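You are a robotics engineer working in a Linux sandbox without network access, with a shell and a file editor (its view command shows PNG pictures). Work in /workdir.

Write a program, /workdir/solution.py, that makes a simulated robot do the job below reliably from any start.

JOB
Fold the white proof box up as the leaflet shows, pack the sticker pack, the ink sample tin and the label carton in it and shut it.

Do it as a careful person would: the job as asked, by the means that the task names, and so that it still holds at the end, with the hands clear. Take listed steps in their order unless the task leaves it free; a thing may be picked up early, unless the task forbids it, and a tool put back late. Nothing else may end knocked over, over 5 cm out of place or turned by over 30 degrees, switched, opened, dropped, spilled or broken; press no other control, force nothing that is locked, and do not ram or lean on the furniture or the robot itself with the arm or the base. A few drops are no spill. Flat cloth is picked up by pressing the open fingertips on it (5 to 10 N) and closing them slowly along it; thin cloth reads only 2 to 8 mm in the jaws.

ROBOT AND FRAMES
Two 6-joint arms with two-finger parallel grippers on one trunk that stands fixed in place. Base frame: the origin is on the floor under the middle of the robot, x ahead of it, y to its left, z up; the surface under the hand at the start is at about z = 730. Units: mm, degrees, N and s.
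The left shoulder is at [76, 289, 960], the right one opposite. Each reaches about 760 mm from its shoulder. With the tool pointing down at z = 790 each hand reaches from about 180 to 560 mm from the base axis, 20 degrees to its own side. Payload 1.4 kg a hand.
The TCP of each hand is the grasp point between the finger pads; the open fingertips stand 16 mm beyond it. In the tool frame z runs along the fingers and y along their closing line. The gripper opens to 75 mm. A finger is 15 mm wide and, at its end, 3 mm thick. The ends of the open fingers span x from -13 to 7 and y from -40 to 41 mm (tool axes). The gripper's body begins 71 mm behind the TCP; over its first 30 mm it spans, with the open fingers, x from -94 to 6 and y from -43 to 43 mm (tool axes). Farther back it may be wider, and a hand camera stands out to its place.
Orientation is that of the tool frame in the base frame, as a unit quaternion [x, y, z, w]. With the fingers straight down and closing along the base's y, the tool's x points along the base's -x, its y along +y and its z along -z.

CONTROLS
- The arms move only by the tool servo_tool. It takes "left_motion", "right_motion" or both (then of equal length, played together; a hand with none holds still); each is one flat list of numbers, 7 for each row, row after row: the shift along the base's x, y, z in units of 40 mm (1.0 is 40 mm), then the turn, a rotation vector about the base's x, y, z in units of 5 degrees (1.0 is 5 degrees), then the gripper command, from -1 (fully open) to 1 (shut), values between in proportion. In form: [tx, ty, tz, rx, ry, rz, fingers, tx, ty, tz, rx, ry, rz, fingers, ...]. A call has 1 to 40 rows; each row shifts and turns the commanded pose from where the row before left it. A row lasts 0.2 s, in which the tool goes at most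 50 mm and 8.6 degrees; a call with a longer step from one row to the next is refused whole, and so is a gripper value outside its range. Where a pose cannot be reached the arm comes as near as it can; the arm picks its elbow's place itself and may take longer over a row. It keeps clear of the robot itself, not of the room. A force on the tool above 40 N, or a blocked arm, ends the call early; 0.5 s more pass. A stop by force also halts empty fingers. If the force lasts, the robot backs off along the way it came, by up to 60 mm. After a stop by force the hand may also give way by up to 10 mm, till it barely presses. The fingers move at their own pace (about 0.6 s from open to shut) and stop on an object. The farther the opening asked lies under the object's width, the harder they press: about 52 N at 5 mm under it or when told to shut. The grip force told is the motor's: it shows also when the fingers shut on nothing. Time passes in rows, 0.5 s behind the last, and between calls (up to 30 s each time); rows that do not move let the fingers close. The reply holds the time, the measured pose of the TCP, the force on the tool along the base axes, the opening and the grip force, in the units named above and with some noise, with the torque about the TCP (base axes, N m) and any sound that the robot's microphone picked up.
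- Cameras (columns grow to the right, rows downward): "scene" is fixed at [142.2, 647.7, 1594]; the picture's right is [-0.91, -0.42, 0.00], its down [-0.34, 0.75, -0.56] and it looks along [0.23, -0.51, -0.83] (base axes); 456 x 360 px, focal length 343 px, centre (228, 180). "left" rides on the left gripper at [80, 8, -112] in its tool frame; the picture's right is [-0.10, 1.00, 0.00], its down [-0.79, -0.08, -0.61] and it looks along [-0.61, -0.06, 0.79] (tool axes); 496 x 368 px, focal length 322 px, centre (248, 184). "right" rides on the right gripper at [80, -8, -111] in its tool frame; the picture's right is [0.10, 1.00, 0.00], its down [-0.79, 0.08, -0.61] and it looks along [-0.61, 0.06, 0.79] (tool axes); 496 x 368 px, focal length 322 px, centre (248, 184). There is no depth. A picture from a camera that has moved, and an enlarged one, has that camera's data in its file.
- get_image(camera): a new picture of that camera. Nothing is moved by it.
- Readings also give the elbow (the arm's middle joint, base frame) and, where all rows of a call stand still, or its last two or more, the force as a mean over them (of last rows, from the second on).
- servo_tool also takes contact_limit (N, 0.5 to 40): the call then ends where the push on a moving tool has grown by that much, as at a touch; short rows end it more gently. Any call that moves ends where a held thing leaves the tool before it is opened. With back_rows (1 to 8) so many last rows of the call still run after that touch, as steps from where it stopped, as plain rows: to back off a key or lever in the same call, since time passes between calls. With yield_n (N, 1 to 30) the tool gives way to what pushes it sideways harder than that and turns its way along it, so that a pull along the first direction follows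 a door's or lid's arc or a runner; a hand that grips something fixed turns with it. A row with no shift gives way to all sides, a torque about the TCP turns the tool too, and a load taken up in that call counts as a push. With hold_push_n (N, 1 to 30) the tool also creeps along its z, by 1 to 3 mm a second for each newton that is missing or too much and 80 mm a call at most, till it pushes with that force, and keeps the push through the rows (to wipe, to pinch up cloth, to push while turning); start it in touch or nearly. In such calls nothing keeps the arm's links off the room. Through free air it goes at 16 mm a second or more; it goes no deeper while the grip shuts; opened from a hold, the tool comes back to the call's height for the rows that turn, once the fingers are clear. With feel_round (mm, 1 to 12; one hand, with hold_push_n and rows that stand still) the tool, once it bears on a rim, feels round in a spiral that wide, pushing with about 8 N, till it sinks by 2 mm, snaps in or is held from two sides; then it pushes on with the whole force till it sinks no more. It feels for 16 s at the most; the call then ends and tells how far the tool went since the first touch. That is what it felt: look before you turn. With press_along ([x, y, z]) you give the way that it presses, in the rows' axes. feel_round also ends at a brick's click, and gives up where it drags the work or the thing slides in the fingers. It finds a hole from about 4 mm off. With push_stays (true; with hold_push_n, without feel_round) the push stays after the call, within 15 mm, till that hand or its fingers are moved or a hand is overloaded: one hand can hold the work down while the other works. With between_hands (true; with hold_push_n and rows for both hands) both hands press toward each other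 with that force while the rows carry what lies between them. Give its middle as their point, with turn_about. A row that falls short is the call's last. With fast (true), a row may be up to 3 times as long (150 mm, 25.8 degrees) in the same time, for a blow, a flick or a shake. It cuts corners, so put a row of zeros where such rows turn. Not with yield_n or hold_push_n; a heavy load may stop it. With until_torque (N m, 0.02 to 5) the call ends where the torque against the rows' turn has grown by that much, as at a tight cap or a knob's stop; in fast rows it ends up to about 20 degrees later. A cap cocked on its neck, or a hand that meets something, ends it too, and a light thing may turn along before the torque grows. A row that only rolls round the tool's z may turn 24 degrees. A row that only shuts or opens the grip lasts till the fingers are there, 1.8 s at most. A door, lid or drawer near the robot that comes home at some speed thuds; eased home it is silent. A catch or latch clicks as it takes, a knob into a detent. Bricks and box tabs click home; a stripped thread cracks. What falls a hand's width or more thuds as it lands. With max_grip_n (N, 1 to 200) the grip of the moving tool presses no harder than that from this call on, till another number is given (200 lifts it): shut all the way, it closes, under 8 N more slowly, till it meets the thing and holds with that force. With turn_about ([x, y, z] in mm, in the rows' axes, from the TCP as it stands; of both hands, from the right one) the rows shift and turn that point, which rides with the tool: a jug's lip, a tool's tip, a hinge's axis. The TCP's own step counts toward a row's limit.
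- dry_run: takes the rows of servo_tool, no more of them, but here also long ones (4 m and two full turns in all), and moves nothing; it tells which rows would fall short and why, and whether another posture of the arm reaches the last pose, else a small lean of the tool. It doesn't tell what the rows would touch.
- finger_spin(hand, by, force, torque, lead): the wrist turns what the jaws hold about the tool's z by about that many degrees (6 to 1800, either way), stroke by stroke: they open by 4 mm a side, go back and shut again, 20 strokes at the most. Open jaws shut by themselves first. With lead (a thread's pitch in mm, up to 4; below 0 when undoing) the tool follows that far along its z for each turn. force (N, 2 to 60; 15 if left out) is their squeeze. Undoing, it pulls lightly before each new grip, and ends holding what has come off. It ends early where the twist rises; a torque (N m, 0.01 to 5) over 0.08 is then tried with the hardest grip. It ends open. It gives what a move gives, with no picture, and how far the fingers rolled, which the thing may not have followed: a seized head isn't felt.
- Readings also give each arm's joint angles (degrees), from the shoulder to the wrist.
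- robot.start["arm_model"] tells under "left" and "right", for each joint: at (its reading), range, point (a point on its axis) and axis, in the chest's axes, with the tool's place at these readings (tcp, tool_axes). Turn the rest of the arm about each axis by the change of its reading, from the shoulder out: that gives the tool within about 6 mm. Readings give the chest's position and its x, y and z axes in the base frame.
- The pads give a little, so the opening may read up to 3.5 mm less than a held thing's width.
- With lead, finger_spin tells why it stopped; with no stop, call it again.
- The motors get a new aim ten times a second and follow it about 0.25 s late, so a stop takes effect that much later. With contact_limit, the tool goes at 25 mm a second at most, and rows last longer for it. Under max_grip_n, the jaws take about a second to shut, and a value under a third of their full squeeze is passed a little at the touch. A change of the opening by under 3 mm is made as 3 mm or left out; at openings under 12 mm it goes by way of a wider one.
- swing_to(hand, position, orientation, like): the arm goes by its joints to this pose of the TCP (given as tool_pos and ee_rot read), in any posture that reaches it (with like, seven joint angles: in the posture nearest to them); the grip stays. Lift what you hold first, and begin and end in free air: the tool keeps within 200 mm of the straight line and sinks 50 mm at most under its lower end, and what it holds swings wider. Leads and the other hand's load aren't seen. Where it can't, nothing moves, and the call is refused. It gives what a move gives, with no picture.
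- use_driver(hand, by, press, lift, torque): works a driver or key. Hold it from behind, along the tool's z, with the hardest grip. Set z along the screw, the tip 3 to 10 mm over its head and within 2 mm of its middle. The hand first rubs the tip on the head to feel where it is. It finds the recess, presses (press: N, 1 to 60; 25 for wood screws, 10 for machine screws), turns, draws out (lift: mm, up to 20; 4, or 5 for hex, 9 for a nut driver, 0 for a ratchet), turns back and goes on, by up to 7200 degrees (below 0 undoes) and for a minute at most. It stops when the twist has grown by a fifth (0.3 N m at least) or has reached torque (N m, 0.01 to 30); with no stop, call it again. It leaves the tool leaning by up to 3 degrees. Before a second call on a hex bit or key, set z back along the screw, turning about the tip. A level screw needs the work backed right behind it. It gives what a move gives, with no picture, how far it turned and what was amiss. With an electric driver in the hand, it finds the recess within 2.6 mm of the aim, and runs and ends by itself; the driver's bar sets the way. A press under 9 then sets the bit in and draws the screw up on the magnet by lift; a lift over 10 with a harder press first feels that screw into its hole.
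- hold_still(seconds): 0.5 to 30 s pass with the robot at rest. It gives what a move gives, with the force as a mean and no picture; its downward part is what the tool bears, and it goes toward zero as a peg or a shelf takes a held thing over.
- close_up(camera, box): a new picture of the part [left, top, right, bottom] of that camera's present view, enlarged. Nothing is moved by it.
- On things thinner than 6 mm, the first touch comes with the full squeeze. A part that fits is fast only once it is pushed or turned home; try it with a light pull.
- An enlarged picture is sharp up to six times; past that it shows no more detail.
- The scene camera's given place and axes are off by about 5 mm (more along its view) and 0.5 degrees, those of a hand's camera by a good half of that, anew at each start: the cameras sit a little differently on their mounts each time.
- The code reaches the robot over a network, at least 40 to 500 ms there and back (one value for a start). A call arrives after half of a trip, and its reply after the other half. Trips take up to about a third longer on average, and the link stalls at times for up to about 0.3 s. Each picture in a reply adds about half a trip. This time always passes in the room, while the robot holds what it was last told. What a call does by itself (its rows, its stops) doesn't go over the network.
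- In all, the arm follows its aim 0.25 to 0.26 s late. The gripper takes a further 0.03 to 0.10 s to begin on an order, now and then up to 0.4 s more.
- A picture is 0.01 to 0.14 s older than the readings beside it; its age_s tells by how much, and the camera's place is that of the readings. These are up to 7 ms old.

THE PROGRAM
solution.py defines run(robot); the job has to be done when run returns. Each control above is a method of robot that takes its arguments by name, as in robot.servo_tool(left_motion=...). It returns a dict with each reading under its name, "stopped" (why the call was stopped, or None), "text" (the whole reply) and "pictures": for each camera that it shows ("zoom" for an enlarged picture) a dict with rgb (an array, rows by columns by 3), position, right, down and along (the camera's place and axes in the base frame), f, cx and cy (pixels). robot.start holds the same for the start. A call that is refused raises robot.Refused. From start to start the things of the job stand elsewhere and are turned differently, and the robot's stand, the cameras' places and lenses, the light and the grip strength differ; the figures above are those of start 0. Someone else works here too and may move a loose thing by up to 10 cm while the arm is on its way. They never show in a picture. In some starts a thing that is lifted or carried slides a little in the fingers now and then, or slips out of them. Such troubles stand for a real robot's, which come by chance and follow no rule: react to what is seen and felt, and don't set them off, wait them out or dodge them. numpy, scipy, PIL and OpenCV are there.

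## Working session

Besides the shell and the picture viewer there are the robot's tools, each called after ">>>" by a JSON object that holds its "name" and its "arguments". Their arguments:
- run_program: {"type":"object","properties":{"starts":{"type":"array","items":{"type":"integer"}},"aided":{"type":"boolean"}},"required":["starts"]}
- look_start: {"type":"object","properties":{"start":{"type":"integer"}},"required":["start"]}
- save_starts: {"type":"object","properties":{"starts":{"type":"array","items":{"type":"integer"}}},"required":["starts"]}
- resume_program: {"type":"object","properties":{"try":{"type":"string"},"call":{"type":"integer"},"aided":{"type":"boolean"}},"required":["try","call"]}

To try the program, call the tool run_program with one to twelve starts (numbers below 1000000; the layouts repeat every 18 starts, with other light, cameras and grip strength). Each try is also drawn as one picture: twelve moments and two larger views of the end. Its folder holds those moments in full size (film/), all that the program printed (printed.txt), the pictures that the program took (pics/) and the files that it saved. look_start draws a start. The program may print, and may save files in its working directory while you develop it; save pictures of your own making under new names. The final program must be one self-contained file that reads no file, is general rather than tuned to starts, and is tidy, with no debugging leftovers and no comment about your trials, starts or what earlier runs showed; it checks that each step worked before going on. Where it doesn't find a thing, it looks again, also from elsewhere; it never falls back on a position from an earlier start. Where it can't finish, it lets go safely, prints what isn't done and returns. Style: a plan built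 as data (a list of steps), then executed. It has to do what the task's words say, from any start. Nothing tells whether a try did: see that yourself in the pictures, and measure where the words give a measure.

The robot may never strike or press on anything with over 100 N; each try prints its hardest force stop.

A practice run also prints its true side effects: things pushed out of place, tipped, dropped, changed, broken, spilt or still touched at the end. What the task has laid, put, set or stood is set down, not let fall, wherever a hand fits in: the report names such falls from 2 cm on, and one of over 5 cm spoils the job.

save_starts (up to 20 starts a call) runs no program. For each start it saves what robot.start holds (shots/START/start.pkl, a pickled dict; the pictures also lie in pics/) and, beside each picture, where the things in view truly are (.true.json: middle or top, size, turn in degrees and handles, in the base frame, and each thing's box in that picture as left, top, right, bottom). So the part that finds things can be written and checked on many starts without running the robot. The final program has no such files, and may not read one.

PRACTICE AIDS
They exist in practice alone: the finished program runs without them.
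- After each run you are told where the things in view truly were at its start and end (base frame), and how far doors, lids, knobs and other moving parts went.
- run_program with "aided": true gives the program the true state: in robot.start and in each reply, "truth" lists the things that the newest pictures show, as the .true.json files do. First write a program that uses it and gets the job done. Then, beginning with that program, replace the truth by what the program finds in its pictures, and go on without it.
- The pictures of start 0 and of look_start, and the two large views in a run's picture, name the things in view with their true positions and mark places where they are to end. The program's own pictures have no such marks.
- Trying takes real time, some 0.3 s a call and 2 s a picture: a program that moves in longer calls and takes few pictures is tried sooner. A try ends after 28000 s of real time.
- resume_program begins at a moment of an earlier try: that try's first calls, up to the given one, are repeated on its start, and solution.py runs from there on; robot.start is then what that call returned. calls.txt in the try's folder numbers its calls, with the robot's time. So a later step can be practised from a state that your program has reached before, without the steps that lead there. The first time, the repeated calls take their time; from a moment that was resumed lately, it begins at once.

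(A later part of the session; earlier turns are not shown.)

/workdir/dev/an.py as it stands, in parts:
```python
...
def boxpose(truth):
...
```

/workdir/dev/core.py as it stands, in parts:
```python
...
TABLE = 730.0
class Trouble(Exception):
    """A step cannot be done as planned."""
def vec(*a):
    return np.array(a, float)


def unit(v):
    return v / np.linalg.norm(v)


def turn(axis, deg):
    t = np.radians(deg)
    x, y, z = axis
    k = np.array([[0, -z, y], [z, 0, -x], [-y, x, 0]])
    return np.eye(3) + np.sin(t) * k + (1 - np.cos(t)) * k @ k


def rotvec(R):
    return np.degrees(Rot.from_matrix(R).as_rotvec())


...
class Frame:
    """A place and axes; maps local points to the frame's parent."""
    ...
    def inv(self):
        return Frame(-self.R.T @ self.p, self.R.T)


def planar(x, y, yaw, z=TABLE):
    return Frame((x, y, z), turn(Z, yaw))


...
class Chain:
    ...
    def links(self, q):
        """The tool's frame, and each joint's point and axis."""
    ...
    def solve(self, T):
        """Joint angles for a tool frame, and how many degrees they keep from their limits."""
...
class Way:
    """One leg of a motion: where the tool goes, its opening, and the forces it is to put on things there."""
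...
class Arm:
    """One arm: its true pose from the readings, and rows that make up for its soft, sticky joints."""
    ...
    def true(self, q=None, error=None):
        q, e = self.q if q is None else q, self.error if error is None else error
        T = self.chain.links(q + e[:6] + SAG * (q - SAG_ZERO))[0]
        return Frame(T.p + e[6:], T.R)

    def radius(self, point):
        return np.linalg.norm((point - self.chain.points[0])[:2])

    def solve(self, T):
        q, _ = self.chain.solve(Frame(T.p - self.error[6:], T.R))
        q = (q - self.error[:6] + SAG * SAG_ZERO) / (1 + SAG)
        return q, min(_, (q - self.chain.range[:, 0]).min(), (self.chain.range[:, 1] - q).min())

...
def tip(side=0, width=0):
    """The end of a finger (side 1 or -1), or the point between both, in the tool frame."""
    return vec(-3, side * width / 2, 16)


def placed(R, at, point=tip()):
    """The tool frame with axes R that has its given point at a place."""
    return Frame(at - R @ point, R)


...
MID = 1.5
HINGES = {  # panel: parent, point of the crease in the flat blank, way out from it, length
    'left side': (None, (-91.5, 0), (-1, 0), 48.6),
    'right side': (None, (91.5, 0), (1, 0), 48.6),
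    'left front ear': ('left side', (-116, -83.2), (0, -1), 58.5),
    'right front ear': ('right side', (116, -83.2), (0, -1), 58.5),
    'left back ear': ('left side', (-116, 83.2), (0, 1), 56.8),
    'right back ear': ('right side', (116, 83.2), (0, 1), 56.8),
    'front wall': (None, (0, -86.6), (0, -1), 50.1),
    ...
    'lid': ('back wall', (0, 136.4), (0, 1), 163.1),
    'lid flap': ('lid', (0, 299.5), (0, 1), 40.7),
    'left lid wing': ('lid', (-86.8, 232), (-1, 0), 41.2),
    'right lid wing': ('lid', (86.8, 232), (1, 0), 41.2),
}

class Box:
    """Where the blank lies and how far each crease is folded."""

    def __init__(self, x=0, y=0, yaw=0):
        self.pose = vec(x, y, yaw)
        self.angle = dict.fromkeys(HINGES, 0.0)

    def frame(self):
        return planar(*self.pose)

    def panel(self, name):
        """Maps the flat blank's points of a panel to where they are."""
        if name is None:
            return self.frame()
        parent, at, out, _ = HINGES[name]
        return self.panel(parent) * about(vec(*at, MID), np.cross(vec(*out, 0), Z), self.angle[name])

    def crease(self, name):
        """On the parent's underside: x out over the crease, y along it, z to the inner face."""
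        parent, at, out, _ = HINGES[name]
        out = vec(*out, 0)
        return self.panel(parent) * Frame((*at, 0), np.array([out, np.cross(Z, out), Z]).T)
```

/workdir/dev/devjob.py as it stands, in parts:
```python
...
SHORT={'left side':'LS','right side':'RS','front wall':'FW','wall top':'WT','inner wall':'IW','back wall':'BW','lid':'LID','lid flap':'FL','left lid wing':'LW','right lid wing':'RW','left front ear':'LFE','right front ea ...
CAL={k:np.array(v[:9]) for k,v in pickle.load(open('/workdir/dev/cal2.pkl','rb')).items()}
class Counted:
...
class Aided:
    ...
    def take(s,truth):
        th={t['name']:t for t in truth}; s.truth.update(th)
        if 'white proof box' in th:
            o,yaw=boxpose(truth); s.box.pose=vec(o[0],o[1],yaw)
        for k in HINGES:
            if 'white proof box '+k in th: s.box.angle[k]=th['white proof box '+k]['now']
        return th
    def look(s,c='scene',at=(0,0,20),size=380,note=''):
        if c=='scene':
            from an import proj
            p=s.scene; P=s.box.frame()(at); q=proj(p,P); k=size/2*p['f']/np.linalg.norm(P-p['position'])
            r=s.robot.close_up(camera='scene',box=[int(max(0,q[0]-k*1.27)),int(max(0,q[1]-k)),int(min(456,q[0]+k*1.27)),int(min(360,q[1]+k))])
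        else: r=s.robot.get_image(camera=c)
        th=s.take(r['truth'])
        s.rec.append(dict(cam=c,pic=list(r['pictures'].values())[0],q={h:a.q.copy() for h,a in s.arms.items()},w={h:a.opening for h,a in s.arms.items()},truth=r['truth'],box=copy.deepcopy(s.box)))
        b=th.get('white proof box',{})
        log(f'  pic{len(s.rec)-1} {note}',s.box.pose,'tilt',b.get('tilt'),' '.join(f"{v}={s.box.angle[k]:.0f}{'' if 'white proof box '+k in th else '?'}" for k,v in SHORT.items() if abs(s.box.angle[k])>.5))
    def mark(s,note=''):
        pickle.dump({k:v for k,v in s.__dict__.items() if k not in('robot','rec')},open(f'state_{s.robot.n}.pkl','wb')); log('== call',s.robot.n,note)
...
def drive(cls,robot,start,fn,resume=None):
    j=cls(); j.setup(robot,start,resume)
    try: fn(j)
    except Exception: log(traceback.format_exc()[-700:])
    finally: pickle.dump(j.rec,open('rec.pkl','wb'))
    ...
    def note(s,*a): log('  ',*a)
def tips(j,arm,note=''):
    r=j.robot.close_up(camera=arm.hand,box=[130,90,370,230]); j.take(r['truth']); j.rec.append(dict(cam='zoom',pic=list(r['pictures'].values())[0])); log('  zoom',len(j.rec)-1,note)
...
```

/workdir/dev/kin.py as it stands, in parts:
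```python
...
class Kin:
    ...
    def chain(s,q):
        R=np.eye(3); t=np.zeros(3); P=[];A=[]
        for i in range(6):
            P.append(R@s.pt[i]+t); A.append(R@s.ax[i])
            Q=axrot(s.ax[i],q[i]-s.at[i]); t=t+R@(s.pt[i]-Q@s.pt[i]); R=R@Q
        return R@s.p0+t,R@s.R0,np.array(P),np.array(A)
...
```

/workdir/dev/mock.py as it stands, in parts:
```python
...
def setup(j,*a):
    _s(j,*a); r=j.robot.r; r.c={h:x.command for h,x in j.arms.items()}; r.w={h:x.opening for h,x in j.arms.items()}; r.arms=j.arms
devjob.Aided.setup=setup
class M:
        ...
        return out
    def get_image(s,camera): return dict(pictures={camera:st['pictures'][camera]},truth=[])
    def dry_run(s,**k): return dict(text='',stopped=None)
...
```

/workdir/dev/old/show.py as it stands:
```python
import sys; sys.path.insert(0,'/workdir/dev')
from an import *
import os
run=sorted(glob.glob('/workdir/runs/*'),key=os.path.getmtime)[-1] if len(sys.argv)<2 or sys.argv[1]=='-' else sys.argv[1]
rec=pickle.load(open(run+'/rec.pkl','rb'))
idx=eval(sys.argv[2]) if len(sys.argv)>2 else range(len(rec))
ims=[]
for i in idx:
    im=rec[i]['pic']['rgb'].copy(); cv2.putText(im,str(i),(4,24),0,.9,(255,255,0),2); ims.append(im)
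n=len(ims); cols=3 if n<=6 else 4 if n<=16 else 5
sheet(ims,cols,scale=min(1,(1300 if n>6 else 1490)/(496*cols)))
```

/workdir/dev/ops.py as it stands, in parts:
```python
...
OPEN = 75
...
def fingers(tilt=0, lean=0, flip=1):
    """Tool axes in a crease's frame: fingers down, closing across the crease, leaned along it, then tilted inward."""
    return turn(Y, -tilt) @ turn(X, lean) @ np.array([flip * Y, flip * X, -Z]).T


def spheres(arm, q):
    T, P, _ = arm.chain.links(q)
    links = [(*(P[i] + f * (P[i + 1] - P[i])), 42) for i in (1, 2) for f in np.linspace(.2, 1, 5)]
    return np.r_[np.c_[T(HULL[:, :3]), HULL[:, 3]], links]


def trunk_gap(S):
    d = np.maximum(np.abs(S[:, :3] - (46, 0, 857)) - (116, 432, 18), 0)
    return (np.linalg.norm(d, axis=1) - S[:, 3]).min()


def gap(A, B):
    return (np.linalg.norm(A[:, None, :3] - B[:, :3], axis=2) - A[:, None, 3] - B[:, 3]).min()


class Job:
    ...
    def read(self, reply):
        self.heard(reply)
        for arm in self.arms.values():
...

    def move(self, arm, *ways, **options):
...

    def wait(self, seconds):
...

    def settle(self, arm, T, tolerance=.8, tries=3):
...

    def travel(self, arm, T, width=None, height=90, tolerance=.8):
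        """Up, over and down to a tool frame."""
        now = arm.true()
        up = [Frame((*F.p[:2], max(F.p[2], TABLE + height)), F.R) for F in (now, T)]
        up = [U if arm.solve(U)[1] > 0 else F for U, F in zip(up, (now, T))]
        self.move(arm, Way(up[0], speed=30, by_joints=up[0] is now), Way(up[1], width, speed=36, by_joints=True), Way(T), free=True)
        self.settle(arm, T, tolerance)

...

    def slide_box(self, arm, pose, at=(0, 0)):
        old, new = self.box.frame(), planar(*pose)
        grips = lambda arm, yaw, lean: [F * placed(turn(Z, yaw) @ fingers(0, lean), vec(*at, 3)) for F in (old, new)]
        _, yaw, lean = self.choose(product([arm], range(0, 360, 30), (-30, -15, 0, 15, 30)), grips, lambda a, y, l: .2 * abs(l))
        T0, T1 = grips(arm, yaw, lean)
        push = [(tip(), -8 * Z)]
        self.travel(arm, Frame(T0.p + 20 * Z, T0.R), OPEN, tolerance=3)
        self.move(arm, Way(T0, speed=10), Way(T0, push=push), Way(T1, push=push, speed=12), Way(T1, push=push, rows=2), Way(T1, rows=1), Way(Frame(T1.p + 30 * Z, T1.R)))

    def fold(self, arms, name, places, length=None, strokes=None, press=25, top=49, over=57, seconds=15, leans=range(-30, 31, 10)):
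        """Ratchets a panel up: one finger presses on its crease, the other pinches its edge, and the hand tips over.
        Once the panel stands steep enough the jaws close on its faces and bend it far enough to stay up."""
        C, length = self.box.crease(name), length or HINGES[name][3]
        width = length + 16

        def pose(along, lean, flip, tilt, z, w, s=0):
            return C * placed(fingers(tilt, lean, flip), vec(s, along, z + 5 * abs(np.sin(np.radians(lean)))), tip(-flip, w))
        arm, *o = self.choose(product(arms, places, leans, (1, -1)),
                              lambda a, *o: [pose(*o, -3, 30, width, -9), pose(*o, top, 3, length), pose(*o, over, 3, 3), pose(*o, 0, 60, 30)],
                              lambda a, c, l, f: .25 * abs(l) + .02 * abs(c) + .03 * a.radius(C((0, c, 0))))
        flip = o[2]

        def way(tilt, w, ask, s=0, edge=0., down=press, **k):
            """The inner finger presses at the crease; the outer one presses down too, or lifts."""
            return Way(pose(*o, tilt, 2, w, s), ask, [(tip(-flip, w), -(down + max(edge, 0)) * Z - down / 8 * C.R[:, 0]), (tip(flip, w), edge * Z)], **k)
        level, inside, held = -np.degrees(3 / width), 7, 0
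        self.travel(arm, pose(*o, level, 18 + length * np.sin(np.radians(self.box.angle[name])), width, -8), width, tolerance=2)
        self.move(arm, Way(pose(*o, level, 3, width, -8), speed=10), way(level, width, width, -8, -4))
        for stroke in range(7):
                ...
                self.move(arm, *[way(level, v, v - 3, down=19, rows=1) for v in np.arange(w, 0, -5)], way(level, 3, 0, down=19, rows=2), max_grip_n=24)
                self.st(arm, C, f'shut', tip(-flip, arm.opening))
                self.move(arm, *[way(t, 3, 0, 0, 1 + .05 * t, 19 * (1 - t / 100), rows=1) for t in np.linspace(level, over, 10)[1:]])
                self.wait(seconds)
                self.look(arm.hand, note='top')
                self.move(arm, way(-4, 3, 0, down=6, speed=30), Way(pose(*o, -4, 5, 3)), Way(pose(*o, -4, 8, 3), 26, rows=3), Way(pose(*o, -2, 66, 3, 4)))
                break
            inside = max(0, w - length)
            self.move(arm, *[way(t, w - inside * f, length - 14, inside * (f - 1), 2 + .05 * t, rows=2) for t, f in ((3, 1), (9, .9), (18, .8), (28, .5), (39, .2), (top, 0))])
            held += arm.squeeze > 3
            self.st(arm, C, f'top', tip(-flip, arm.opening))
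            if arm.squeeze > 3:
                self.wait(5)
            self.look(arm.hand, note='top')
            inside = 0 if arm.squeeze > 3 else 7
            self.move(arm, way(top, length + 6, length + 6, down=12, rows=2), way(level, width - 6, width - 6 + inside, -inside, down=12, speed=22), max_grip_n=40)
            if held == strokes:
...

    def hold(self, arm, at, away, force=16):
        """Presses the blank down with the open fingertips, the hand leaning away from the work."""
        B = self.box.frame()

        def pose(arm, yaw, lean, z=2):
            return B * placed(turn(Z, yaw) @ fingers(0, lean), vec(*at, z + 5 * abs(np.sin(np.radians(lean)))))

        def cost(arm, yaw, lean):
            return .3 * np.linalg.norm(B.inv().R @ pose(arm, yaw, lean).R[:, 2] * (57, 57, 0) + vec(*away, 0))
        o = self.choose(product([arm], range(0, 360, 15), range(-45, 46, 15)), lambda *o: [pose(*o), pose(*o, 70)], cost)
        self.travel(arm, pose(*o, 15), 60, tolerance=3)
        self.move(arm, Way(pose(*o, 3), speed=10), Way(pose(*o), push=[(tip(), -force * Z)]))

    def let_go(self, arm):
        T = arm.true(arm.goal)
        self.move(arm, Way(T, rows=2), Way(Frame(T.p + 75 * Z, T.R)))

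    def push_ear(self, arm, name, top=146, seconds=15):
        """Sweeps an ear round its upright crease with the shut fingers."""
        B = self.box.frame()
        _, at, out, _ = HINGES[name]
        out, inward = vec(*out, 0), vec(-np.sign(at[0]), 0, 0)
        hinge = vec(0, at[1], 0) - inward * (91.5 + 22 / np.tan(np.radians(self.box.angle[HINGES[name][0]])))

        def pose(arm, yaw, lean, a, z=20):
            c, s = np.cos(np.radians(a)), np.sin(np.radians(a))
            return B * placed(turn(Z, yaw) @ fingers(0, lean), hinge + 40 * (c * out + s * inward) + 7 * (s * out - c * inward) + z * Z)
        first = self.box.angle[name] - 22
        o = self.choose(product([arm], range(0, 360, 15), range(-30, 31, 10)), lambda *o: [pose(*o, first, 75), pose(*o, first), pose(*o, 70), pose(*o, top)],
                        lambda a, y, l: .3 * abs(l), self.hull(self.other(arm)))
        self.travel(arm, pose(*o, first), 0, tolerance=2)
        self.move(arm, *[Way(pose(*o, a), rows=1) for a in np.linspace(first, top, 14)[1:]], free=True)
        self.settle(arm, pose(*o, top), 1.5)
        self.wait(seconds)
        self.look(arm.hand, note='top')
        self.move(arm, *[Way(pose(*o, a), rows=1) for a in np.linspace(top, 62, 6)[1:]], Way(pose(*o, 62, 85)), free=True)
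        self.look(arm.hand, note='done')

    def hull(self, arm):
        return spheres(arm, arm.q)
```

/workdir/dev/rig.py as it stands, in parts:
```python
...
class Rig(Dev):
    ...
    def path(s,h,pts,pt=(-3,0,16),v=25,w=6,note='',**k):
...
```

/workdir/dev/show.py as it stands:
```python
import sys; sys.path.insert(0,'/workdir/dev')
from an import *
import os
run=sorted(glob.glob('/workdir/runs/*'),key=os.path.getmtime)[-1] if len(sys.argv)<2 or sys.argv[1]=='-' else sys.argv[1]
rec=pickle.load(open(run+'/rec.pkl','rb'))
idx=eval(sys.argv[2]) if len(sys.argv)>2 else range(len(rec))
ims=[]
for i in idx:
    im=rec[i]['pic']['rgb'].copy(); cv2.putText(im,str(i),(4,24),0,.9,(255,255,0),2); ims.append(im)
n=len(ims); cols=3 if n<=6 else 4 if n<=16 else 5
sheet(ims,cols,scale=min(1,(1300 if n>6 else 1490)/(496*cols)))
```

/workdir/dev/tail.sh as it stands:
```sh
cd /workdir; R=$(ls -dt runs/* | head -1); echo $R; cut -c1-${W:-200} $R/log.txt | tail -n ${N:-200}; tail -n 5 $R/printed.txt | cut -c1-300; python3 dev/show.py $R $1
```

View /tmp/m.png

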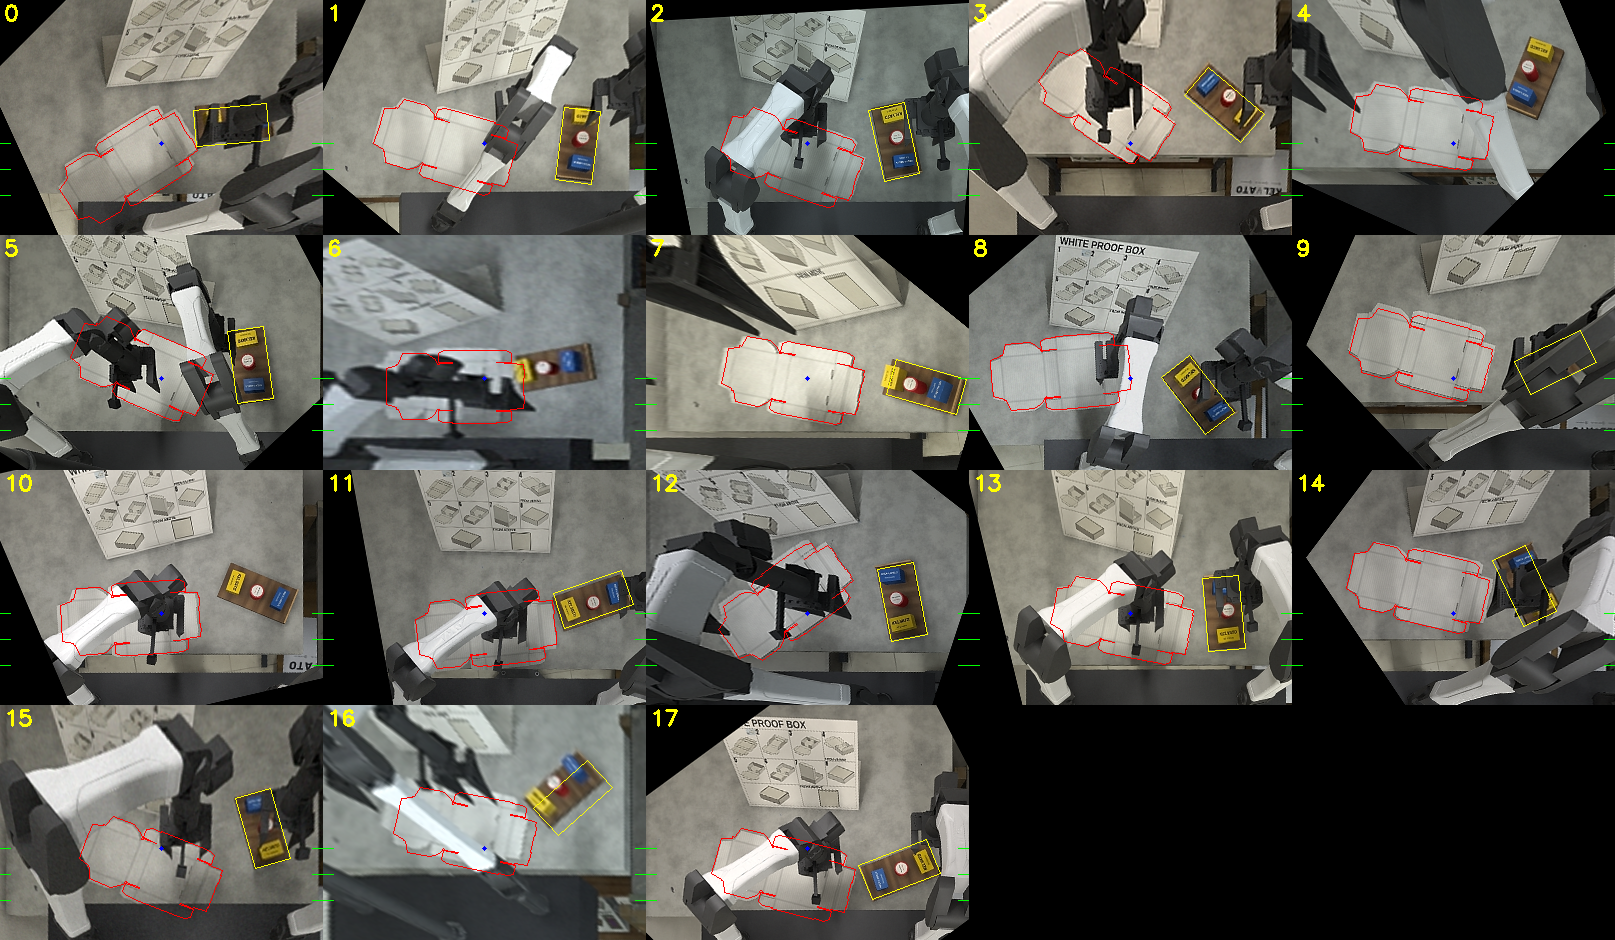

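```bash
cd /workdir; python3 - <<'E'
s=open('dev/core.py').read()
s=s.replace('''

class Box:
''','''HALVES = {  # the right half of each panel's outline in the flat blank, or the whole of a right panel
    None: [(91.5, -86.6), (91.5, 86.5)],
    'side': [(91.5, -83.3), (140.1, -83.3), (140.1, 83.3), (91.5, 83.3)],
    'front ear': [(93.4, -83.2), (93.4, -141.7), (127.8, -141.7), (138.6, -121), (138.6, -83.2)],
    'back ear': [(138.6, 83.2), (138.6, 120), (128.3, 140), (93.4, 140), (93.4, 83.2)],
    'front wall': [(91.4, -136.7), (91.4, -86.6)],
    'wall top': [(87.6, -143.4), (88, -136.7)],
    'inner wall': [(32.3, -189.4), (34, -192.6), (65, -192.6), (66.7, -189.4), (85, -189.4), (87.6, -143.4)],
    'back wall': [(91, 86.5), (91, 136.4)],
    'lid': [(86.8, 136.4), (86.8, 299.5)],
    'lid flap': [(82, 299.5), (69.3, 340.2)],
    'lid wing': [(86.8, 142), (95, 144.7), (103, 150.4), (113, 162), (121, 173.5), (128, 188), (128, 275.7), (86.8, 291.3)],
}


def outline(name):
    """A panel's corners, counter-clockwise."""
    if name in HALVES:
        half = np.array(HALVES[name])
        return np.r_[half, half[::-1] * (-1, 1)]
    side, kind = name.split(' ', 1)
    return np.array(HALVES[kind]) if side == 'right' else np.array(HALVES[kind])[::-1] * (-1, 1)


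def along_edges(corners, step):
    return np.concatenate([np.linspace(a, b, 1 + int(np.linalg.norm(b - a) / step), endpoint=False)
                           for a, b in zip(corners, np.roll(corners, -1, 0))])


RIMS = {name: np.insert(along_edges(outline(name), 12), 2, MID, axis=1) for name in HINGES}


class Box:
''')
s+='''
    def bent(self, angles):
        """The same box with some creases folded otherwise."""
        other = Box(*self.pose)
        other.angle = {**self.angle, **angles}
        return other

    def raised(self, but=()):
        """Points on the rims of the panels that stand up."""
        points = np.concatenate([self.panel(name)(RIMS[name]) for name in HINGES if name not in but])
        return points[points[:, 2] > TABLE + 8]
'''
open('dev/core.py','w').write(s)
s=open('dev/ops.py').read()
s=s.replace('''PARK =''','''BLOCKS = np.array([[(-94, -43, -101), (6, 43, -71)], [(-80, -38, -200), (-8, 38, -101)], [(0, -12, -125), (70, 12, -100)], [(62, -24, -140), (106, 24, -98)]], float)
CORNERS = np.array([c for low, high in BLOCKS for c in product(*zip(low, high))])
PARK =''')
s=s.replace('''def gap(A, B):''','''def room(T, points):
    """How far the hand's body and camera keep from the table and from these points."""
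    local = T.inv()(points)[:, None]
    outside = np.linalg.norm(np.maximum(np.maximum(BLOCKS[:, 0] - local, local - BLOCKS[:, 1]), 0), axis=2)
    return min(outside.min(initial=99), T(CORNERS)[:, 2].min() - TABLE)


def lowest(T):
    return T(np.r_[CORNERS, [tip(1, OPEN), tip(-1, OPEN)]])[:, 2].min() - TABLE


def gap(A, B):''')
a=s.index("    def travel(self"); b=s.index("    def slide_box")
s=s[:a]+'''    def over(self, arm, T, height):
        """Two raised tool frames, above where the hand is and above T, between which it passes at that height."""
        ends = arm.true(), T
        for extra in range(0, 121, 15):
            up = []
            for F in ends:
                rise = max(0, height + extra - lowest(F))
                up.append(next((U for f in (1, .75, .5) for U in [Frame(F.p + f * rise * Z, F.R)] if arm.solve(U)[1] > 0), F))
            q0, q1 = (arm.solve(U)[0] for U in up)
            between = [arm.true(q0 + f * (q1 - q0)) for f in np.linspace(0, 1, 8)[1:-1]]
            if min(map(lowest, between)) > height - 8:
                break
        return up[0], *between, up[1]

    def travel(self, arm, T, width=None, height=68, tolerance=.8):
        """Up, over and down to a tool frame."""
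        first, *_, last = self.over(arm, T, height)
        self.move(arm, Way(first, speed=30), Way(last, width, speed=36, by_joints=True), Way(T), free=True)
        self.settle(arm, T, tolerance)

    def park(self, arm):
        self.travel(arm, Frame(PARK[arm.hand], np.diag([-1., 1, -1])), tolerance=20)

    def ease(self, arm, poses, points):
        """How comfortably an arm takes these tool frames: degrees from joint limits, or millimetres from things."""
        worst, beside = 12, spheres(self.other(arm), self.other(arm).q)
        for T in poses:
            q, margin = arm.solve(T)
            worst = min(worst, margin)
            if worst < -3:
                return worst - 20
            S = spheres(arm, q)
            worst = min(worst, room(T, points) - 3, trunk_gap(S) / 2, gap(S, beside) / 2)
        return worst

    def passes(self, arm, poses):
        """Asks the robot whether it would go over to these tool frames and through them."""
        rows, last = [], arm.command
        for T in [*self.over(arm, poses[0], 68), *poses]:
            T = arm.chain.links(arm.solve(T)[0])[0]
            rows += [*(T.p - last.p) / 40, *rotvec(T.R @ last.R.T) / 5, 0]
            last = T
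        text = self.robot.dry_run(**{arm.hand + '_motion': [float(x) for x in rows]})['text']
        self.note('dry', text[:150])
        return 'would fall short' not in text

    def choose(self, options, poses, cost, but=()):
        """The option (arm first) whose tool frames are taken most comfortably."""
        points = np.r_[self.box.raised(but), self.things()]
        rated = [(e - cost(*o), e, o) for o in options for e in [self.ease(o[0], poses(*o), points)]]
        for _, e, o in sorted((r for r in rated if r[1] > .5), key=lambda r: -r[0])[:12]:
            if self.passes(o[0], poses(*o)):
                self.note('choose', round(e, 1), o[0].hand, o[1:])
                return o
        raise Trouble('out of reach')

'''+s[b:]
s=s.replace("def fold(self, arms, name, places, length=None, strokes=None, press=25, top=49, over=57, seconds=15, leans=range(-30, 31, 10)):","def fold(self, arms, name, places, length=None, strokes=None, press=25, seconds=15, leans=range(-20, 21, 10)):")
a=s.index("        arm, *o = self.choose(product(arms, places"); b=s.index("        flip = o[2]")
s=s[:a]+'''        arm, *o, top = self.choose(product(arms, places, leans, (1, -1), (50, 46, 42, 38)),
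                                   lambda a, c, l, f, top: [pose(c, l, f, *p) for p in ((-3, 30, width, -9), (-3, 3, width), (top, 3, length), (top, 3, 3), (0, 60, 30))],
                                   lambda a, c, l, f, top: .25 * abs(l) + .02 * abs(c) + .03 * a.radius(C((0, c, 0))) - 1.1 * top)
        over = top
'''+s[b:]
s=s.replace("(28, .5), (39, .2), (top, 0)","(27, .5), (top / 2 + 13.5, .2), (top, 0)")
a=s.index("    def hold(self")
s=s[:a]+'''    def hold(self, arm, at, away, force=16):
        """Presses the blank down with the open fingertips, the hand leaning away from the work."""
        B = self.box.frame()

        def pose(arm, yaw, lean, z=2):
            return B * placed(turn(Z, yaw) @ fingers(0, lean), vec(*at, z + 5 * abs(np.sin(np.radians(lean)))))

        def cost(arm, yaw, lean):
            T = B.inv() * pose(arm, yaw, lean)
            return -.25 * (T(CORNERS)[:, :2] @ unit(vec(*away))).min()
        o = self.choose(product([arm], range(0, 360, 15), range(-40, 41, 10)), lambda *o: [pose(*o, 70), pose(*o)], cost)
        self.travel(arm, pose(*o, 15), 60, tolerance=3)
        self.move(arm, Way(pose(*o, 3), speed=10), Way(pose(*o), push=[(tip(), -force * Z)]))

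    def let_go(self, arm):
        T = arm.true(arm.goal)
        self.move(arm, Way(T, rows=2), Way(Frame(T.p + 60 * Z, T.R)))

    def roll_ear(self, arm, name, top=143, seconds=15):
        """Takes an upright ear by its faces and turns it round its crease."""
        side, at, out, _ = HINGES[name]
        s, start = np.sign(at[0]), self.box.angle[name]

        def pose(arm, flip, lean, wall, angle, up=0):
            R = np.array([np.cross(flip * Z, -s * X), flip * Z, -s * X]).T @ turn(Y, lean)
            return self.box.bent({side: wall, name: angle}).panel(name) * placed(R, vec(s * (116 + up), at[1] + 36 * out[1], MID))
        o = self.choose(product([arm], (1, -1), range(-20, 21, 10), (78, 83, 87)),
                        lambda *o: [pose(*o, start, 50), *[pose(*o, a) for a in np.linspace(start, top, 4)], pose(*o, 80, 50)],
                        lambda a, f, l, w: .2 * abs(l) + .3 * abs(w - 83))
        self.travel(arm, pose(*o, start, 36), 30, tolerance=2)
        self.move(arm, Way(pose(*o, start), speed=15), free=True)
        self.move(arm, Way(None, 0, rows=4), max_grip_n=24)
        self.st(arm, self.box.frame(), 'ear')
        self.move(arm, *[Way(pose(*o, a), rows=1) for a in np.linspace(start, top, 21)[1:]])
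        self.wait(seconds)
        self.st(arm, self.box.frame(), 'ear top')
        self.look(arm.hand, note='top')
        self.move(arm, *[Way(pose(*o, a), rows=1) for a in np.linspace(top, 78, 10)[1:]], Way(None, 24, rows=3), Way(pose(*o, 78, 50)))
        self.look(arm.hand, note='done')
'''
open('dev/ops.py','w').write(s)
s=open('dev/devjob.py').read()
s=s.replace("def tips(j,arm","""    def things(s):
        out=[np.zeros((0,3))]
        for k,(a,b,h) in {'sticker pack':(40,25,759),'ink sample tin':(22,22,767),'label carton':(38,23,765),'proofs board':(70,140,745)}.items():
            t=s.truth.get(k)
            if t: out.append(planar(*t['centre'][:2],t['yaw'],h)(np.insert(along_edges(np.array([(a,b),(-a,b),(-a,-b),(a,-b)],float),15),2,0,axis=1)))
        return np.concatenate(out)
def tips(j,arm""")
s=s.replace("o,yaw=boxpose(truth); s.box.pose=vec(o[0],o[1],yaw)","o,yaw=boxpose(truth); s.box.pose=vec(o[0],o[1],yaw); s.z=th['white proof box']['centre'][2]").replace("'tilt',b.get('tilt')","'z',getattr(s,'z',0),'tilt',b.get('tilt')")
open('dev/devjob.py','w').write(s)
E
cat > /tmp/feas.py <<'E'
import sys,pickle; sys.path.insert(0,'/workdir/dev')
import os; os.chdir('/tmp')
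from ops import *
st=pickle.load(open('/workdir/shots/13/start.pkl','rb'))
class Stop(Exception): pass
class F(Job):
    def things(s): return np.zeros((0,3))
    def passes(s,*a): return True
    def note(s,*a): s.out=a[1:]
    def travel(s,*a,**k): raise Stop
j=F(); j.arms={h:Arm(st,h) for h in('left','right')}; L,R=j.arms.values()
R.q=R.solve(Frame(PARK['right'],np.diag([-1.,1,-1])))[0]
def t(f,*a,**k):
    try: f(*a,**k)
    except Stop: return str((float(j.out[0]),j.out[2])).replace(' ','')
    except Trouble: return '-'
for x in (375,400,450):
  for y in (150,210):
    for yaw in (-10,0,10):
        j.box=Box(x,y,yaw); o=[t(j.fold,[L],'left side',(-40,0,40)),t(j.fold,[L],'right side',(-40,0,40))]
        j.box.angle.update({'left side':80,'right side':80})
        o+=[t(j.roll_ear,L,n) for n in('left front ear','right front ear','left back ear','right back ear')]+[t(j.fold,[L],n,(-20,0,20)) for n in('lid flap','left lid wing','right lid wing')]
        print(x,y,yaw,*o)
E
time python3 /tmp/feas.py
```

```text
375 150 -10 (9.7,(0,0,1,46)) (12.0,(0,0,1,50)) (9.8,(1,0,87)) (7.4,(1,0,83)) (12.0,(-1,0,83)) (12.0,(-1,0,83)) (12.0,(20,0,1,50)) (12.0,(20,-10,-1,46)) (12.0,(0,0,1,50))
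375 150 0 (7.2,(-40,0,1,50)) (12.0,(0,0,1,50)) (11.1,(1,0,83)) - (12.0,(-1,0,87)) (12.0,(-1,0,83)) (12.0,(20,0,1,50)) (11.0,(0,-10,-1,50)) (12.0,(0,0,1,50))
375 150 10 (12.0,(0,10,-1,50)) (12.0,(0,0,1,50)) (12.0,(1,0,83)) - (9.1,(-1,0,87)) (12.0,(-1,0,83)) (12.0,(20,0,1,50)) (1.0,(20,-10,-1,50)) (12.0,(0,0,1,50))
375 210 -10 (12.0,(0,0,1,46)) (12.0,(0,0,1,50)) (9.5,(1,0,87)) (12.0,(1,0,83)) (12.0,(-1,0,83)) (12.0,(-1,0,83)) (12.0,(20,0,1,50)) (7.8,(20,-20,1,50)) (12.0,(-20,0,-1,50))
375 210 0 (8.8,(0,0,1,50)) (12.0,(0,0,1,50)) (12.0,(1,0,87)) (6.9,(1,0,83)) (12.0,(-1,0,87)) (12.0,(-1,0,83)) (12.0,(20,0,1,50)) (11.4,(20,-10,-1,50)) (12.0,(0,0,1,50))
375 210 10 (10.3,(-40,0,-1,50)) (12.0,(0,0,1,50)) (12.0,(1,0,83)) (1.2,(1,0,78)) (8.9,(-1,0,87)) (12.0,(-1,0,83)) (12.0,(20,0,1,50)) (5.4,(-20,10,1,50)) (12.0,(0,0,1,50))
400 150 -10 (9.9,(0,0,1,42)) (12.0,(0,0,-1,50)) (12.0,(1,0,83)) (8.2,(1,0,87)) (12.0,(-1,0,83)) (12.0,(-1,0,83)) (12.0,(20,0,1,50)) (12.0,(20,-10,-1,42)) (12.0,(0,0,1,50))
400 150 0 (12.0,(-40,10,1,46)) (12.0,(0,0,-1,50)) (12.0,(1,0,83)) (0.7,(1,0,87)) (12.0,(-1,0,83)) (12.0,(-1,0,83)) (12.0,(20,0,1,50)) (10.8,(0,-10,-1,46)) (12.0,(0,0,1,50))
400 150 10 (12.0,(0,20,-1,50)) (12.0,(40,0,1,50)) (12.0,(1,0,83)) - (12.0,(-1,0,83)) (12.0,(-1,0,83)) (12.0,(20,0,1,50)) (9.6,(0,0,-1,50)) (12.0,(0,0,1,50))
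400 210 -10 (12.0,(0,0,1,42)) (12.0,(0,0,1,50)) (12.0,(1,0,83)) (11.1,(1,0,83)) (12.0,(-1,0,83)) (12.0,(-1,0,83)) (12.0,(20,0,1,50)) (1.8,(20,-10,-1,50)) (10.6,(-20,0,1,50))
400 210 0 (11.9,(0,10,1,46)) (12.0,(0,0,1,50)) (12.0,(1,0,83)) (7.7,(1,0,83)) (12.0,(-1,0,83)) (12.0,(-1,0,83)) (12.0,(20,0,1,50)) (11.2,(20,-10,-1,46)) (12.0,(0,0,1,50))
400 210 10 (11.4,(-40,10,1,50)) (12.0,(0,0,1,50)) (12.0,(1,0,83)) (0.8,(1,0,83)) (12.0,(-1,0,83)) (12.0,(-1,0,83)) (12.0,(20,0,1,50)) (10.1,(0,-10,-1,50)) (12.0,(0,0,1,50))
450 150 -10 (11.5,(40,20,1,38)) - (12.0,(1,0,83)) - (12.0,(-1,0,83)) - (12.0,(20,0,1,50)) (10.7,(-20,-20,-1,38)) -
450 150 0 (11.3,(0,20,1,42)) (2.4,(40,-10,-1,50)) (12.0,(1,0,83)) - (12.0,(-1,0,83)) (10.5,(-1,-10,87)) (12.0,(20,0,1,50)) (11.0,(0,-10,-1,38)) (6.2,(-20,0,1,50))
450 150 10 (2.0,(-40,10,1,50)) (12.0,(40,-10,-1,50)) (12.0,(1,0,83)) - (12.0,(-1,0,83)) (12.0,(-1,0,87)) (12.0,(20,0,1,50)) (9.8,(0,0,-1,42)) (12.0,(0,0,1,50))
450 210 -10 (7.3,(0,0,1,38)) - (12.0,(1,0,83)) - (12.0,(-1,0,83)) (2.4,(-1,0,87)) (12.0,(20,-10,1,50)) (1.9,(0,-20,-1,46)) (1.0,(-20,20,1,50))
450 210 0 (12.0,(0,10,1,38)) (2.1,(40,0,-1,50)) (12.0,(1,0,83)) - (12.0,(-1,0,83)) (9.0,(-1,0,87)) (12.0,(20,0,1,50)) (10.5,(-20,-20,-1,42)) (6.3,(-20,10,1,50))
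450 210 10 (11.5,(-40,10,1,42)) (10.1,(40,0,-1,50)) (12.0,(1,0,83)) - (12.0,(-1,0,83)) (12.0,(-1,0,87)) (12.0,(20,0,1,50)) (12.0,(0,0,-1,38)) (12.0,(0,0,1,50))
real	0m16.362s
user	0m16.431s
sys	0m0.064s
```

```bash
cd /workdir; python3 - <<'E'
s=open('dev/ops.py').read()
a=s.index("    def slide_box"); b=s.index("    def fold(self")
s=s[:a]+'''    def slide_box(self, arm, pose, at=(0, 0)):
        """Presses on the blank with the open fingertips and slides it to a place."""
        old, new = self.box.frame(), planar(*pose)

        def grips(arm, yaw, lean):
            return [F * placed(turn(Z, yaw) @ fingers(0, lean), vec(*at, 3 + 5 * abs(np.sin(np.radians(lean))))) for F in (old, new)]
        T0, T1 = grips(*self.choose(product([arm], range(0, 360, 30), (-30, -15, 0, 15, 30)), grips, lambda a, y, l: .2 * abs(l)))
        down = [(tip(), -9 * Z)]
        drag = [(tip(), -9 * Z + 4.5 * (T1.p - T0.p) / (10 + np.linalg.norm(T1.p - T0.p)))]
        self.travel(arm, Frame(T0.p + 20 * Z, T0.R), OPEN, tolerance=3)
        self.move(arm, Way(T0, speed=10), Way(T0, push=down), Way(T0, push=drag), Way(T1, push=drag, speed=12), Way(T1, push=drag, rows=3))
        self.st(arm, new, 'slid')
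        T = arm.true()
        self.move(arm, Way(T, push=down, rows=2), Way(T, rows=1), Way(Frame(T.p + 45 * Z, T.R)))
        self.look(arm.hand, note='slid')

'''+s[b:]
open('dev/ops.py','w').write(s)
E
cat > solution.py <<'E'
import sys
sys.path.insert(0,'/workdir/dev')
from devjob import *
def run(robot): drive(J,robot,13,go)
def go(j):
    L,R=j.arms['left'],j.arms['right']
    j.park(R); j.slide_box(L,(385,220,-5)); j.mark()
    j.fold([L],'left side',(-40,-20,0,20,40)); j.mark()
    j.fold([L],'right side',(-40,-20,0,20,40)); j.mark()
    j.park(L)
    j.hold(R,(0,-110),(0,-20))
    j.roll_ear(L,'left back ear'); j.roll_ear(L,'right back ear'); j.look(note='scene'); j.let_go(R); j.mark()
    j.hold(R,(50,-172),(10,-20)); j.roll_ear(L,'left front ear'); j.let_go(R); j.mark(); j.park(L)
    j.hold(R,(-50,-172),(-10,-20)); j.roll_ear(L,'right front ear'); j.let_go(R); j.look(note='scene'); j.mark()
E
sed -i 's/^    def get_image(s,camera): return/    def get_image(s,camera):\n        if hasattr(s,"j") and s.j.box.pose[1]<100: s.j.box.pose=vec(385,220,-5)\n        if hasattr(s,"j") and s.j.robot.n>25: s.j.box.angle.update({"left side":80,"right side":80})\n        return/; s/r.arms=j.arms$/r.arms=j.arms; r.j=j/' dev/mock.py; python3 dev/mock.py 13 | grep -v dry | tail -30
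```

```text
   choose 12 left (0, 0)
== call 6 
   choose 12 left (0, 0, 1, 46)
== call 38 
   choose 12 left (0, 0, 1, 50)
== call 70 
   choose 12 right (180, -40)
   choose 12 left (-1, 0, 83)
   choose 12 left (-1, 0, 83)
== call 94 
   choose 12 right (210, -40)
   choose 5.2 left (1, 0, 83)
== call 107 
   choose 12 right (150, -40)
   choose 10.8 left (1, 0, 83)
== call 122 
```

>>> {"name": "run_program", "arguments": {"starts": [13], "aided": true}}

```text
start 13: the program ran to its end; ended at 327 s after 123 calls; force stops 0; side effects: none; picture: runs/041_start13/film.png
truly, at the start (base frame, mm): white proof box middle [362.0, 59.0, 731.0], turned -11.0 degrees; sticker pack middle [306.0, -268.0, 749.0], turned -82.0 degrees; white proof box inside top [362.0, 61.0, 733.0], turned -11.0 degrees; ink sample tin middle [394.0, -265.0, 753.0], turned -85.0 degrees; label carton middle [483.0, -249.0, 752.0], turned -89.0 degrees; white proof box left side middle [247.0, 81.0, 731.0], turned to 0.0 degrees (shut 90.0, open 0.0); proofs board middle [398.0, -260.0, 737.0], turned -85.0 degrees; white proof box left front ear middle [226.0, -29.0, 731.0], turned to -0.0 degrees (shut 90.0, open 0.0); white proof box front wall middle [340.0, -51.0, 731.0], turned to -0.0 degrees (shut 90.0, open 0.0); white proof box inner wall middle [330.0, -106.0, 731.0], turned to -0.0 degrees (shut 90.0, open 0.0); white proof box wall top middle [335.0, -79.0, 731.0], turned to -0.0 degrees (shut 90.0, open 0.0); white proof box left back ear middle [269.0, 190.0, 731.0], turned to 0.0 degrees (shut 90.0, open 0.0); white proof box back wall middle [383.0, 169.0, 731.0], turned to -0.0 degrees (shut 90.0, open 0.0); white proof box right side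 middle [476.0, 37.0, 731.0], turned to 0.0 degrees (shut 90.0, open 0.0); white proof box right front ear middle [455.0, -74.0, 731.0], turned to -0.0 degrees (shut 90.0, open 0.0); white proof box right back ear middle [497.0, 146.0, 731.0], turned to 0.0 degrees (shut 90.0, open 0.0)
truly, at the end (base frame, mm): white proof box middle [385.0, 156.0, 732.0], turned -11.0 degrees; white proof box inside top [386.0, 157.0, 733.0], turned -11.0 degrees; ink sample tin middle [394.0, -265.0, 753.0], turned -85.0 degrees; label carton middle [483.0, -249.0, 752.0], turned -89.0 degrees; white proof box right front ear middle [435.0, 56.0, 762.0], turned to 79.7 degrees (shut 90.0, open 0.0); white proof box inner wall middle [352.0, -9.0, 732.0], turned to 0.7 degrees (shut 90.0, open 0.0); white proof box wall top middle [358.0, 18.0, 732.0], turned to 0.4 degrees (shut 90.0, open 0.0); white proof box left front ear middle [297.0, 84.0, 766.0], turned to 80.9 degrees (shut 90.0, open 0.0); white proof box front wall middle [363.0, 46.0, 732.0], turned to -1.2 degrees (shut 90.0, open 0.0); white proof box right side middle [480.0, 137.0, 757.0], turned to 78.9 degrees (shut 90.0, open 0.0); white proof box left side middle [287.0, 175.0, 756.0], turned to 70.2 degrees (shut 90.0, open 0.0); white proof box right back ear middle [470.0, 228.0, 761.0], turned to 81.4 degrees (shut 90.0, open 0.0); white proof box left back ear middle [330.0, 256.0, 764.0], turned to 81.5 degrees (shut 90.0, open 0.0); white proof box back wall middle [407.0, 265.0, 731.0], turned to 0.3 degrees (shut 90.0, open 0.0); proofs board middle [398.0, -260.0, 737.0], turned -85.0 degrees; box leaflet middle [733.0, 126.0, 863.0], turned -105.0 degrees
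truly, parts that move: white proof box left side turns from 90 (shut) to 0 (open) degrees: 0 at the start, 0 to 119.3 on the way, 70.2 at the end; white proof box left front ear turns from 90 (shut) to 0 (open) degrees: -0 at the start, -0.5 to 142.6 on the way, 80.9 at the end; white proof box front wall turns from 90 (shut) to 0 (open) degrees: -0 at the start, -4.4 to 0.8 on the way, -1.2 at the end; white proof box inner wall turns from 90 (shut) to 0 (open) degrees: -0 at the start, -0.1 to 2.4 on the way, 0.7 at the end; white proof box wall top turns from 90 (shut) to 0 (open) degrees: -0 at the start, -0.1 to 1.3 on the way, 0.4 at the end; white proof box left back ear turns from 90 (shut) to 0 (open) degrees: 0 at the start, -1.3 to 141.5 on the way, 81.5 at the end; white proof box back wall turns from 90 (shut) to 0 (open) degrees: -0 at the start, -0.8 to 0.5 on the way, 0.3 at the end; white proof box right side turns from 90 (shut) to 0 (open) degrees: 0 at the start, 0 to 134.2 on the way, 78.9 at the end
```

```bash
cd /workdir; W=220 sh dev/tail.sh | grep -v -e zoom -e "dry.*would be reached" -e "dry all"
```

```text
runs/041_start13
   dry every row is in reach
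   choose 12 left (0, 0)
    slid [-5.6  4.7 -0.2] w 74.9 sq 0.0 F [ 0.7 -3.2  6.7] M [-14.  -9.  -4.]
  pic0 slid [380.3 157.1  -9.4] z 732.0 tilt 0 
== call 6 
   dry every row is in reach
   choose 10.5 left (0, 0, 1, 46)
    pinch [ 2.1 -7.4 -3.3] w 53.8 sq 10.3 F [ 3.3  1.1 24.4] M [ 5. 67.  0.]
    top [ 1.  -6.1 -0.6] w 46.1 sq 12.7 F [ 6.6 -0.8 20.2] M [ 6. 23.  2.]
  pic1 top [379.7 157.6  -9.6] z 731.0 tilt 0 LS=48
    pinch [ 8.9 -7.3 -4. ] w 44.5 sq 15.9 F [ 2.  -0.6 25. ] M [ 9. 53.  5.]
    top [ 0.6 -6.3 -0.4] w 43.5 sq 9.5 F [ 6.3  0.2 21.3] M [-0. 20. 10.]
  pic2 top [379.3 157.5  -9.5] z 731.0 tilt 0 LS=68
    pinch [ 8.8 -7.9 -2.2] w 34.9 sq 3.5 F [ 1.4  1.1 22. ] M [ 1. 45.  9.]
    shut [ 4.3 -7.3 -1. ] w 2.6 sq 28.4 F [ 2.6 -0.7 19. ] M [-6. 10.  0.]
  pic3 top [435.  139.  -10.3] z 731.0 tilt 0 LS=119 RS=1 FW=1 RBE=1
  pic4 done [384.3 154.2  -9.1] z 732.0 tilt 0 LS=70 RS=1 RBE=1
== call 28 
   dry every row is in reach
   choose 12 left (0, 0, 1, 50)
    pinch [-13.6  -1.5  -5.7] w 57.3 sq 9.5 F [ 4.3 -1.3 24.6] M [10. 60.  7.]
    top [-13.4  -0.5  -4.6] w 34.2 sq 0.2 F [ 3.5 -0.8  8.7] M [-0. -6. -1.]
  pic5 top [383.  154.7  -9.3] z 731.0 tilt 0 LS=70 RS=8 RFE=1 RBE=1
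    pinch [-12.4   0.1  -5.1] w 53.8 sq 14.9 F [ 1.8 -0.7 24.3] M [ 8. 53.  5.]
    top [-12.5  -0.6  -5.2] w 34.6 sq 0.0 F [4.2 0.4 9.3] M [ 1. -1.  2.]
  pic6 top [376.6 156.1  -9.6] z 731.0 tilt 0 LS=70 RS=11 RFE=1 RBE=1
    pinch [-11.3   1.6  -5.8] w 46.4 sq 14.1 F [ 1.6 -1.  23.3] M [ 8. 44.  3.]
    top [-11.9   4.1  -4.6] w 45.4 sq 10.3 F [-0.3 -2.1 14.2] M [-6. 31.  9.]
  pic7 top [377.4 156.1  -9.5] z 731.0 tilt 0 LS=70 RS=61 RFE=1 RBE=1
    pinch [-6.2  1.5 -5. ] w 40.6 sq 13.0 F [-0.7  0.3 23.3] M [-9. 15.  3.]
  !! 49 stopped in row 7 (left hand): the held thing left the tool; the commanded pose is now the measured one stopped in row 7 (left hand): the held thing left the tool; the commanded pose is now the measured one
    top [-3.1  3.   1.2] w 33.9 sq 2.7 F [-0.   0.7  0.1] M [ 3.  7. -1.]
  pic8 top [384.3 155.3  -9.6] z 732.0 tilt 0 LS=70 RS=67 RFE=1 RBE=1
    pinch [-9.6  2.2 -6.3] w 35.2 sq 3.7 F [ 3.1 -1.1 26.2] M [ 14.  37. -13.]
    shut [-10.4   0.8  -4.3] w 2.6 sq 27.3 F [ 3.2  0.3 20.2] M [-7. 12. -4.]
  pic9 top [377.1 158.2 -10.7] z 731.0 tilt 0 LS=69 RS=134
  pic10 done [380.1 156.4  -9.6] z 732.0 tilt 0 LS=69 RS=80
== call 58 
   dry every row is in reach
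   choose 12 right (180, -40)
   dry every row is in reach
   choose 12 left (-1, 0, 83)
    ear [-100.7  120.2   21.6] w 5.8 sq 2.3 F [-0.8  0.2  1.8] M [-1. -1.  3.]
    ear top [-71.7  52.2  27.9] w 2.6 sq 27.9 F [ 1.9 -1.3 -5. ] M [36. -7. 18.]
  pic11 top [379.9 156.7  -9.5] z 732.0 tilt 1 LS=82 RS=80 BW=-1 LBE=142
  pic12 done [380.4 156.7  -9.8] z 732.0 tilt 0 LS=70 RS=80 LBE=82
   dry every row is in reach
   choose 12 left (-1, 0, 83)
    ear [ 94.2 117.1  25.1] w 3.2 sq 6.3 F [3.6 0.2 1.8] M [-3.  5. -7.]
    ear top [69.7 55.  27.7] w 2.6 sq 26.9 F [ 2.1  0.6 -0.8] M [-4.  4. -7.]
  pic13 top [380.1 156.6  -9.6] z 732.0 tilt 0 LS=70 RS=86 LBE=82 RBE=143
  pic14 done [380.1 156.6  -9.6] z 732.0 tilt 0 LS=70 RS=80 LBE=82 RBE=81
  pic15 scene [380.1 156.6  -9.6] z 732.0 tilt 0 LS=70 RS=80 LBE=82 RBE=81
== call 88 
   dry every row is in reach
   choose 10.4 right (30, 40)
   dry every row is in reach
   choose 8.9 left (1, 0, 87)
    ear [ -95.9 -117.9   23.9] w 5.4 sq 2.7 F [-0.2  0.2  1.1] M [-2. -3.  0.]
    ear top [-72.9 -56.6  25.7] w 2.6 sq 26.7 F [ 1.9 -0.4 -1.3] M [ 9. -3. -5.]
  pic16 top [380.2 156.7  -9.6] z 732.0 tilt 1 LS=85 RS=80 FW=-2 IW=1 LFE=143 LBE=82 RBE=81
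  pic17 done [381.6 157.2 -10.1] z 732.0 tilt 0 LS=70 RS=80 FW=-2 WT=1 IW=1 LFE=81 LBE=82 RBE=81
== call 105 
   dry every row is in reach
   choose 12 right (165, -40)
   dry every row is in reach
   choose 7.9 left (1, 0, 83)
    ear [  91.3 -118.2   18.2] w 2.6 sq 26.9 F [-1.8  0.8 -0.1] M [-3. -2. -2.]
    ear top [ 71.2 -61.   26.9] w 3.2 sq 26.3 F [ 2.2 -1.9 -2.4] M [ 5.  7. 74.]
  pic18 top [386.  155.  -11.6] z 734.0 tilt 1 LS=70 RS=78 FW=-4 WT=1 IW=2 LFE=81 RFE=134 LBE=82 RBE=81
  pic19 done [385.7 155.3 -11.5] z 732.0 tilt 0 LS=70 RS=79 FW=-2 IW=1 LFE=81 RFE=80 LBE=82 RBE=81
  pic20 scene [385.1 155.7 -11.3] z 732.0 tilt 0 LS=70 RS=79 FW=-1 IW=1 LFE=81 RFE=80 LBE=82 RBE=81
== call 123 
```

```bash
cd /workdir; cat > /tmp/a.py <<'E'
import sys,pickle; sys.path.insert(0,'/workdir/dev')
import os; os.chdir('/tmp')
from devjob import *
rec=pickle.load(open('/workdir/runs/041_start13/rec.pkl','rb')); d=pickle.load(open('/workdir/runs/041_start13/state_28.pkl','rb'))
L=d['arms']['left']
for i in (2,3,9):
    T=d['box'].frame().inv()*L.true(rec[i]['q']['left']); print(i,rec[i]['q']['left'],T(tip()),np.round(T.R[:,2],2))
    print([(t['name'][16:],t['centre']) for t in rec[i]['truth'] if t['name'].startswith('white')])
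E
python3 /tmp/a.py; python3 dev/show.py - "[3,9,20]"; sed -n 22,27p runs/041_start13/calls.txt | cut -c1-200
```

```text
2 [16.6 55.9 93.2 75.6 85.9 96. ] [-111.     8.9   15.2] [-0.7  0.  -0.7]
22 53.1 s servo_tool
23 55.5 s servo_tool
24 58.1 s servo_tool
25 73.7 s hold_still
26 73.9 s get_image
27 77.5 s servo_toolTraceback (most recent call last):
  File "/tmp/a.py", line 8, in <module>
    print([(t['name'][16:],t['centre']) for t in rec[i]['truth'] if t['name'].startswith('white')])
                           ~^^^^^^^^^^
KeyError: 'centre'
```

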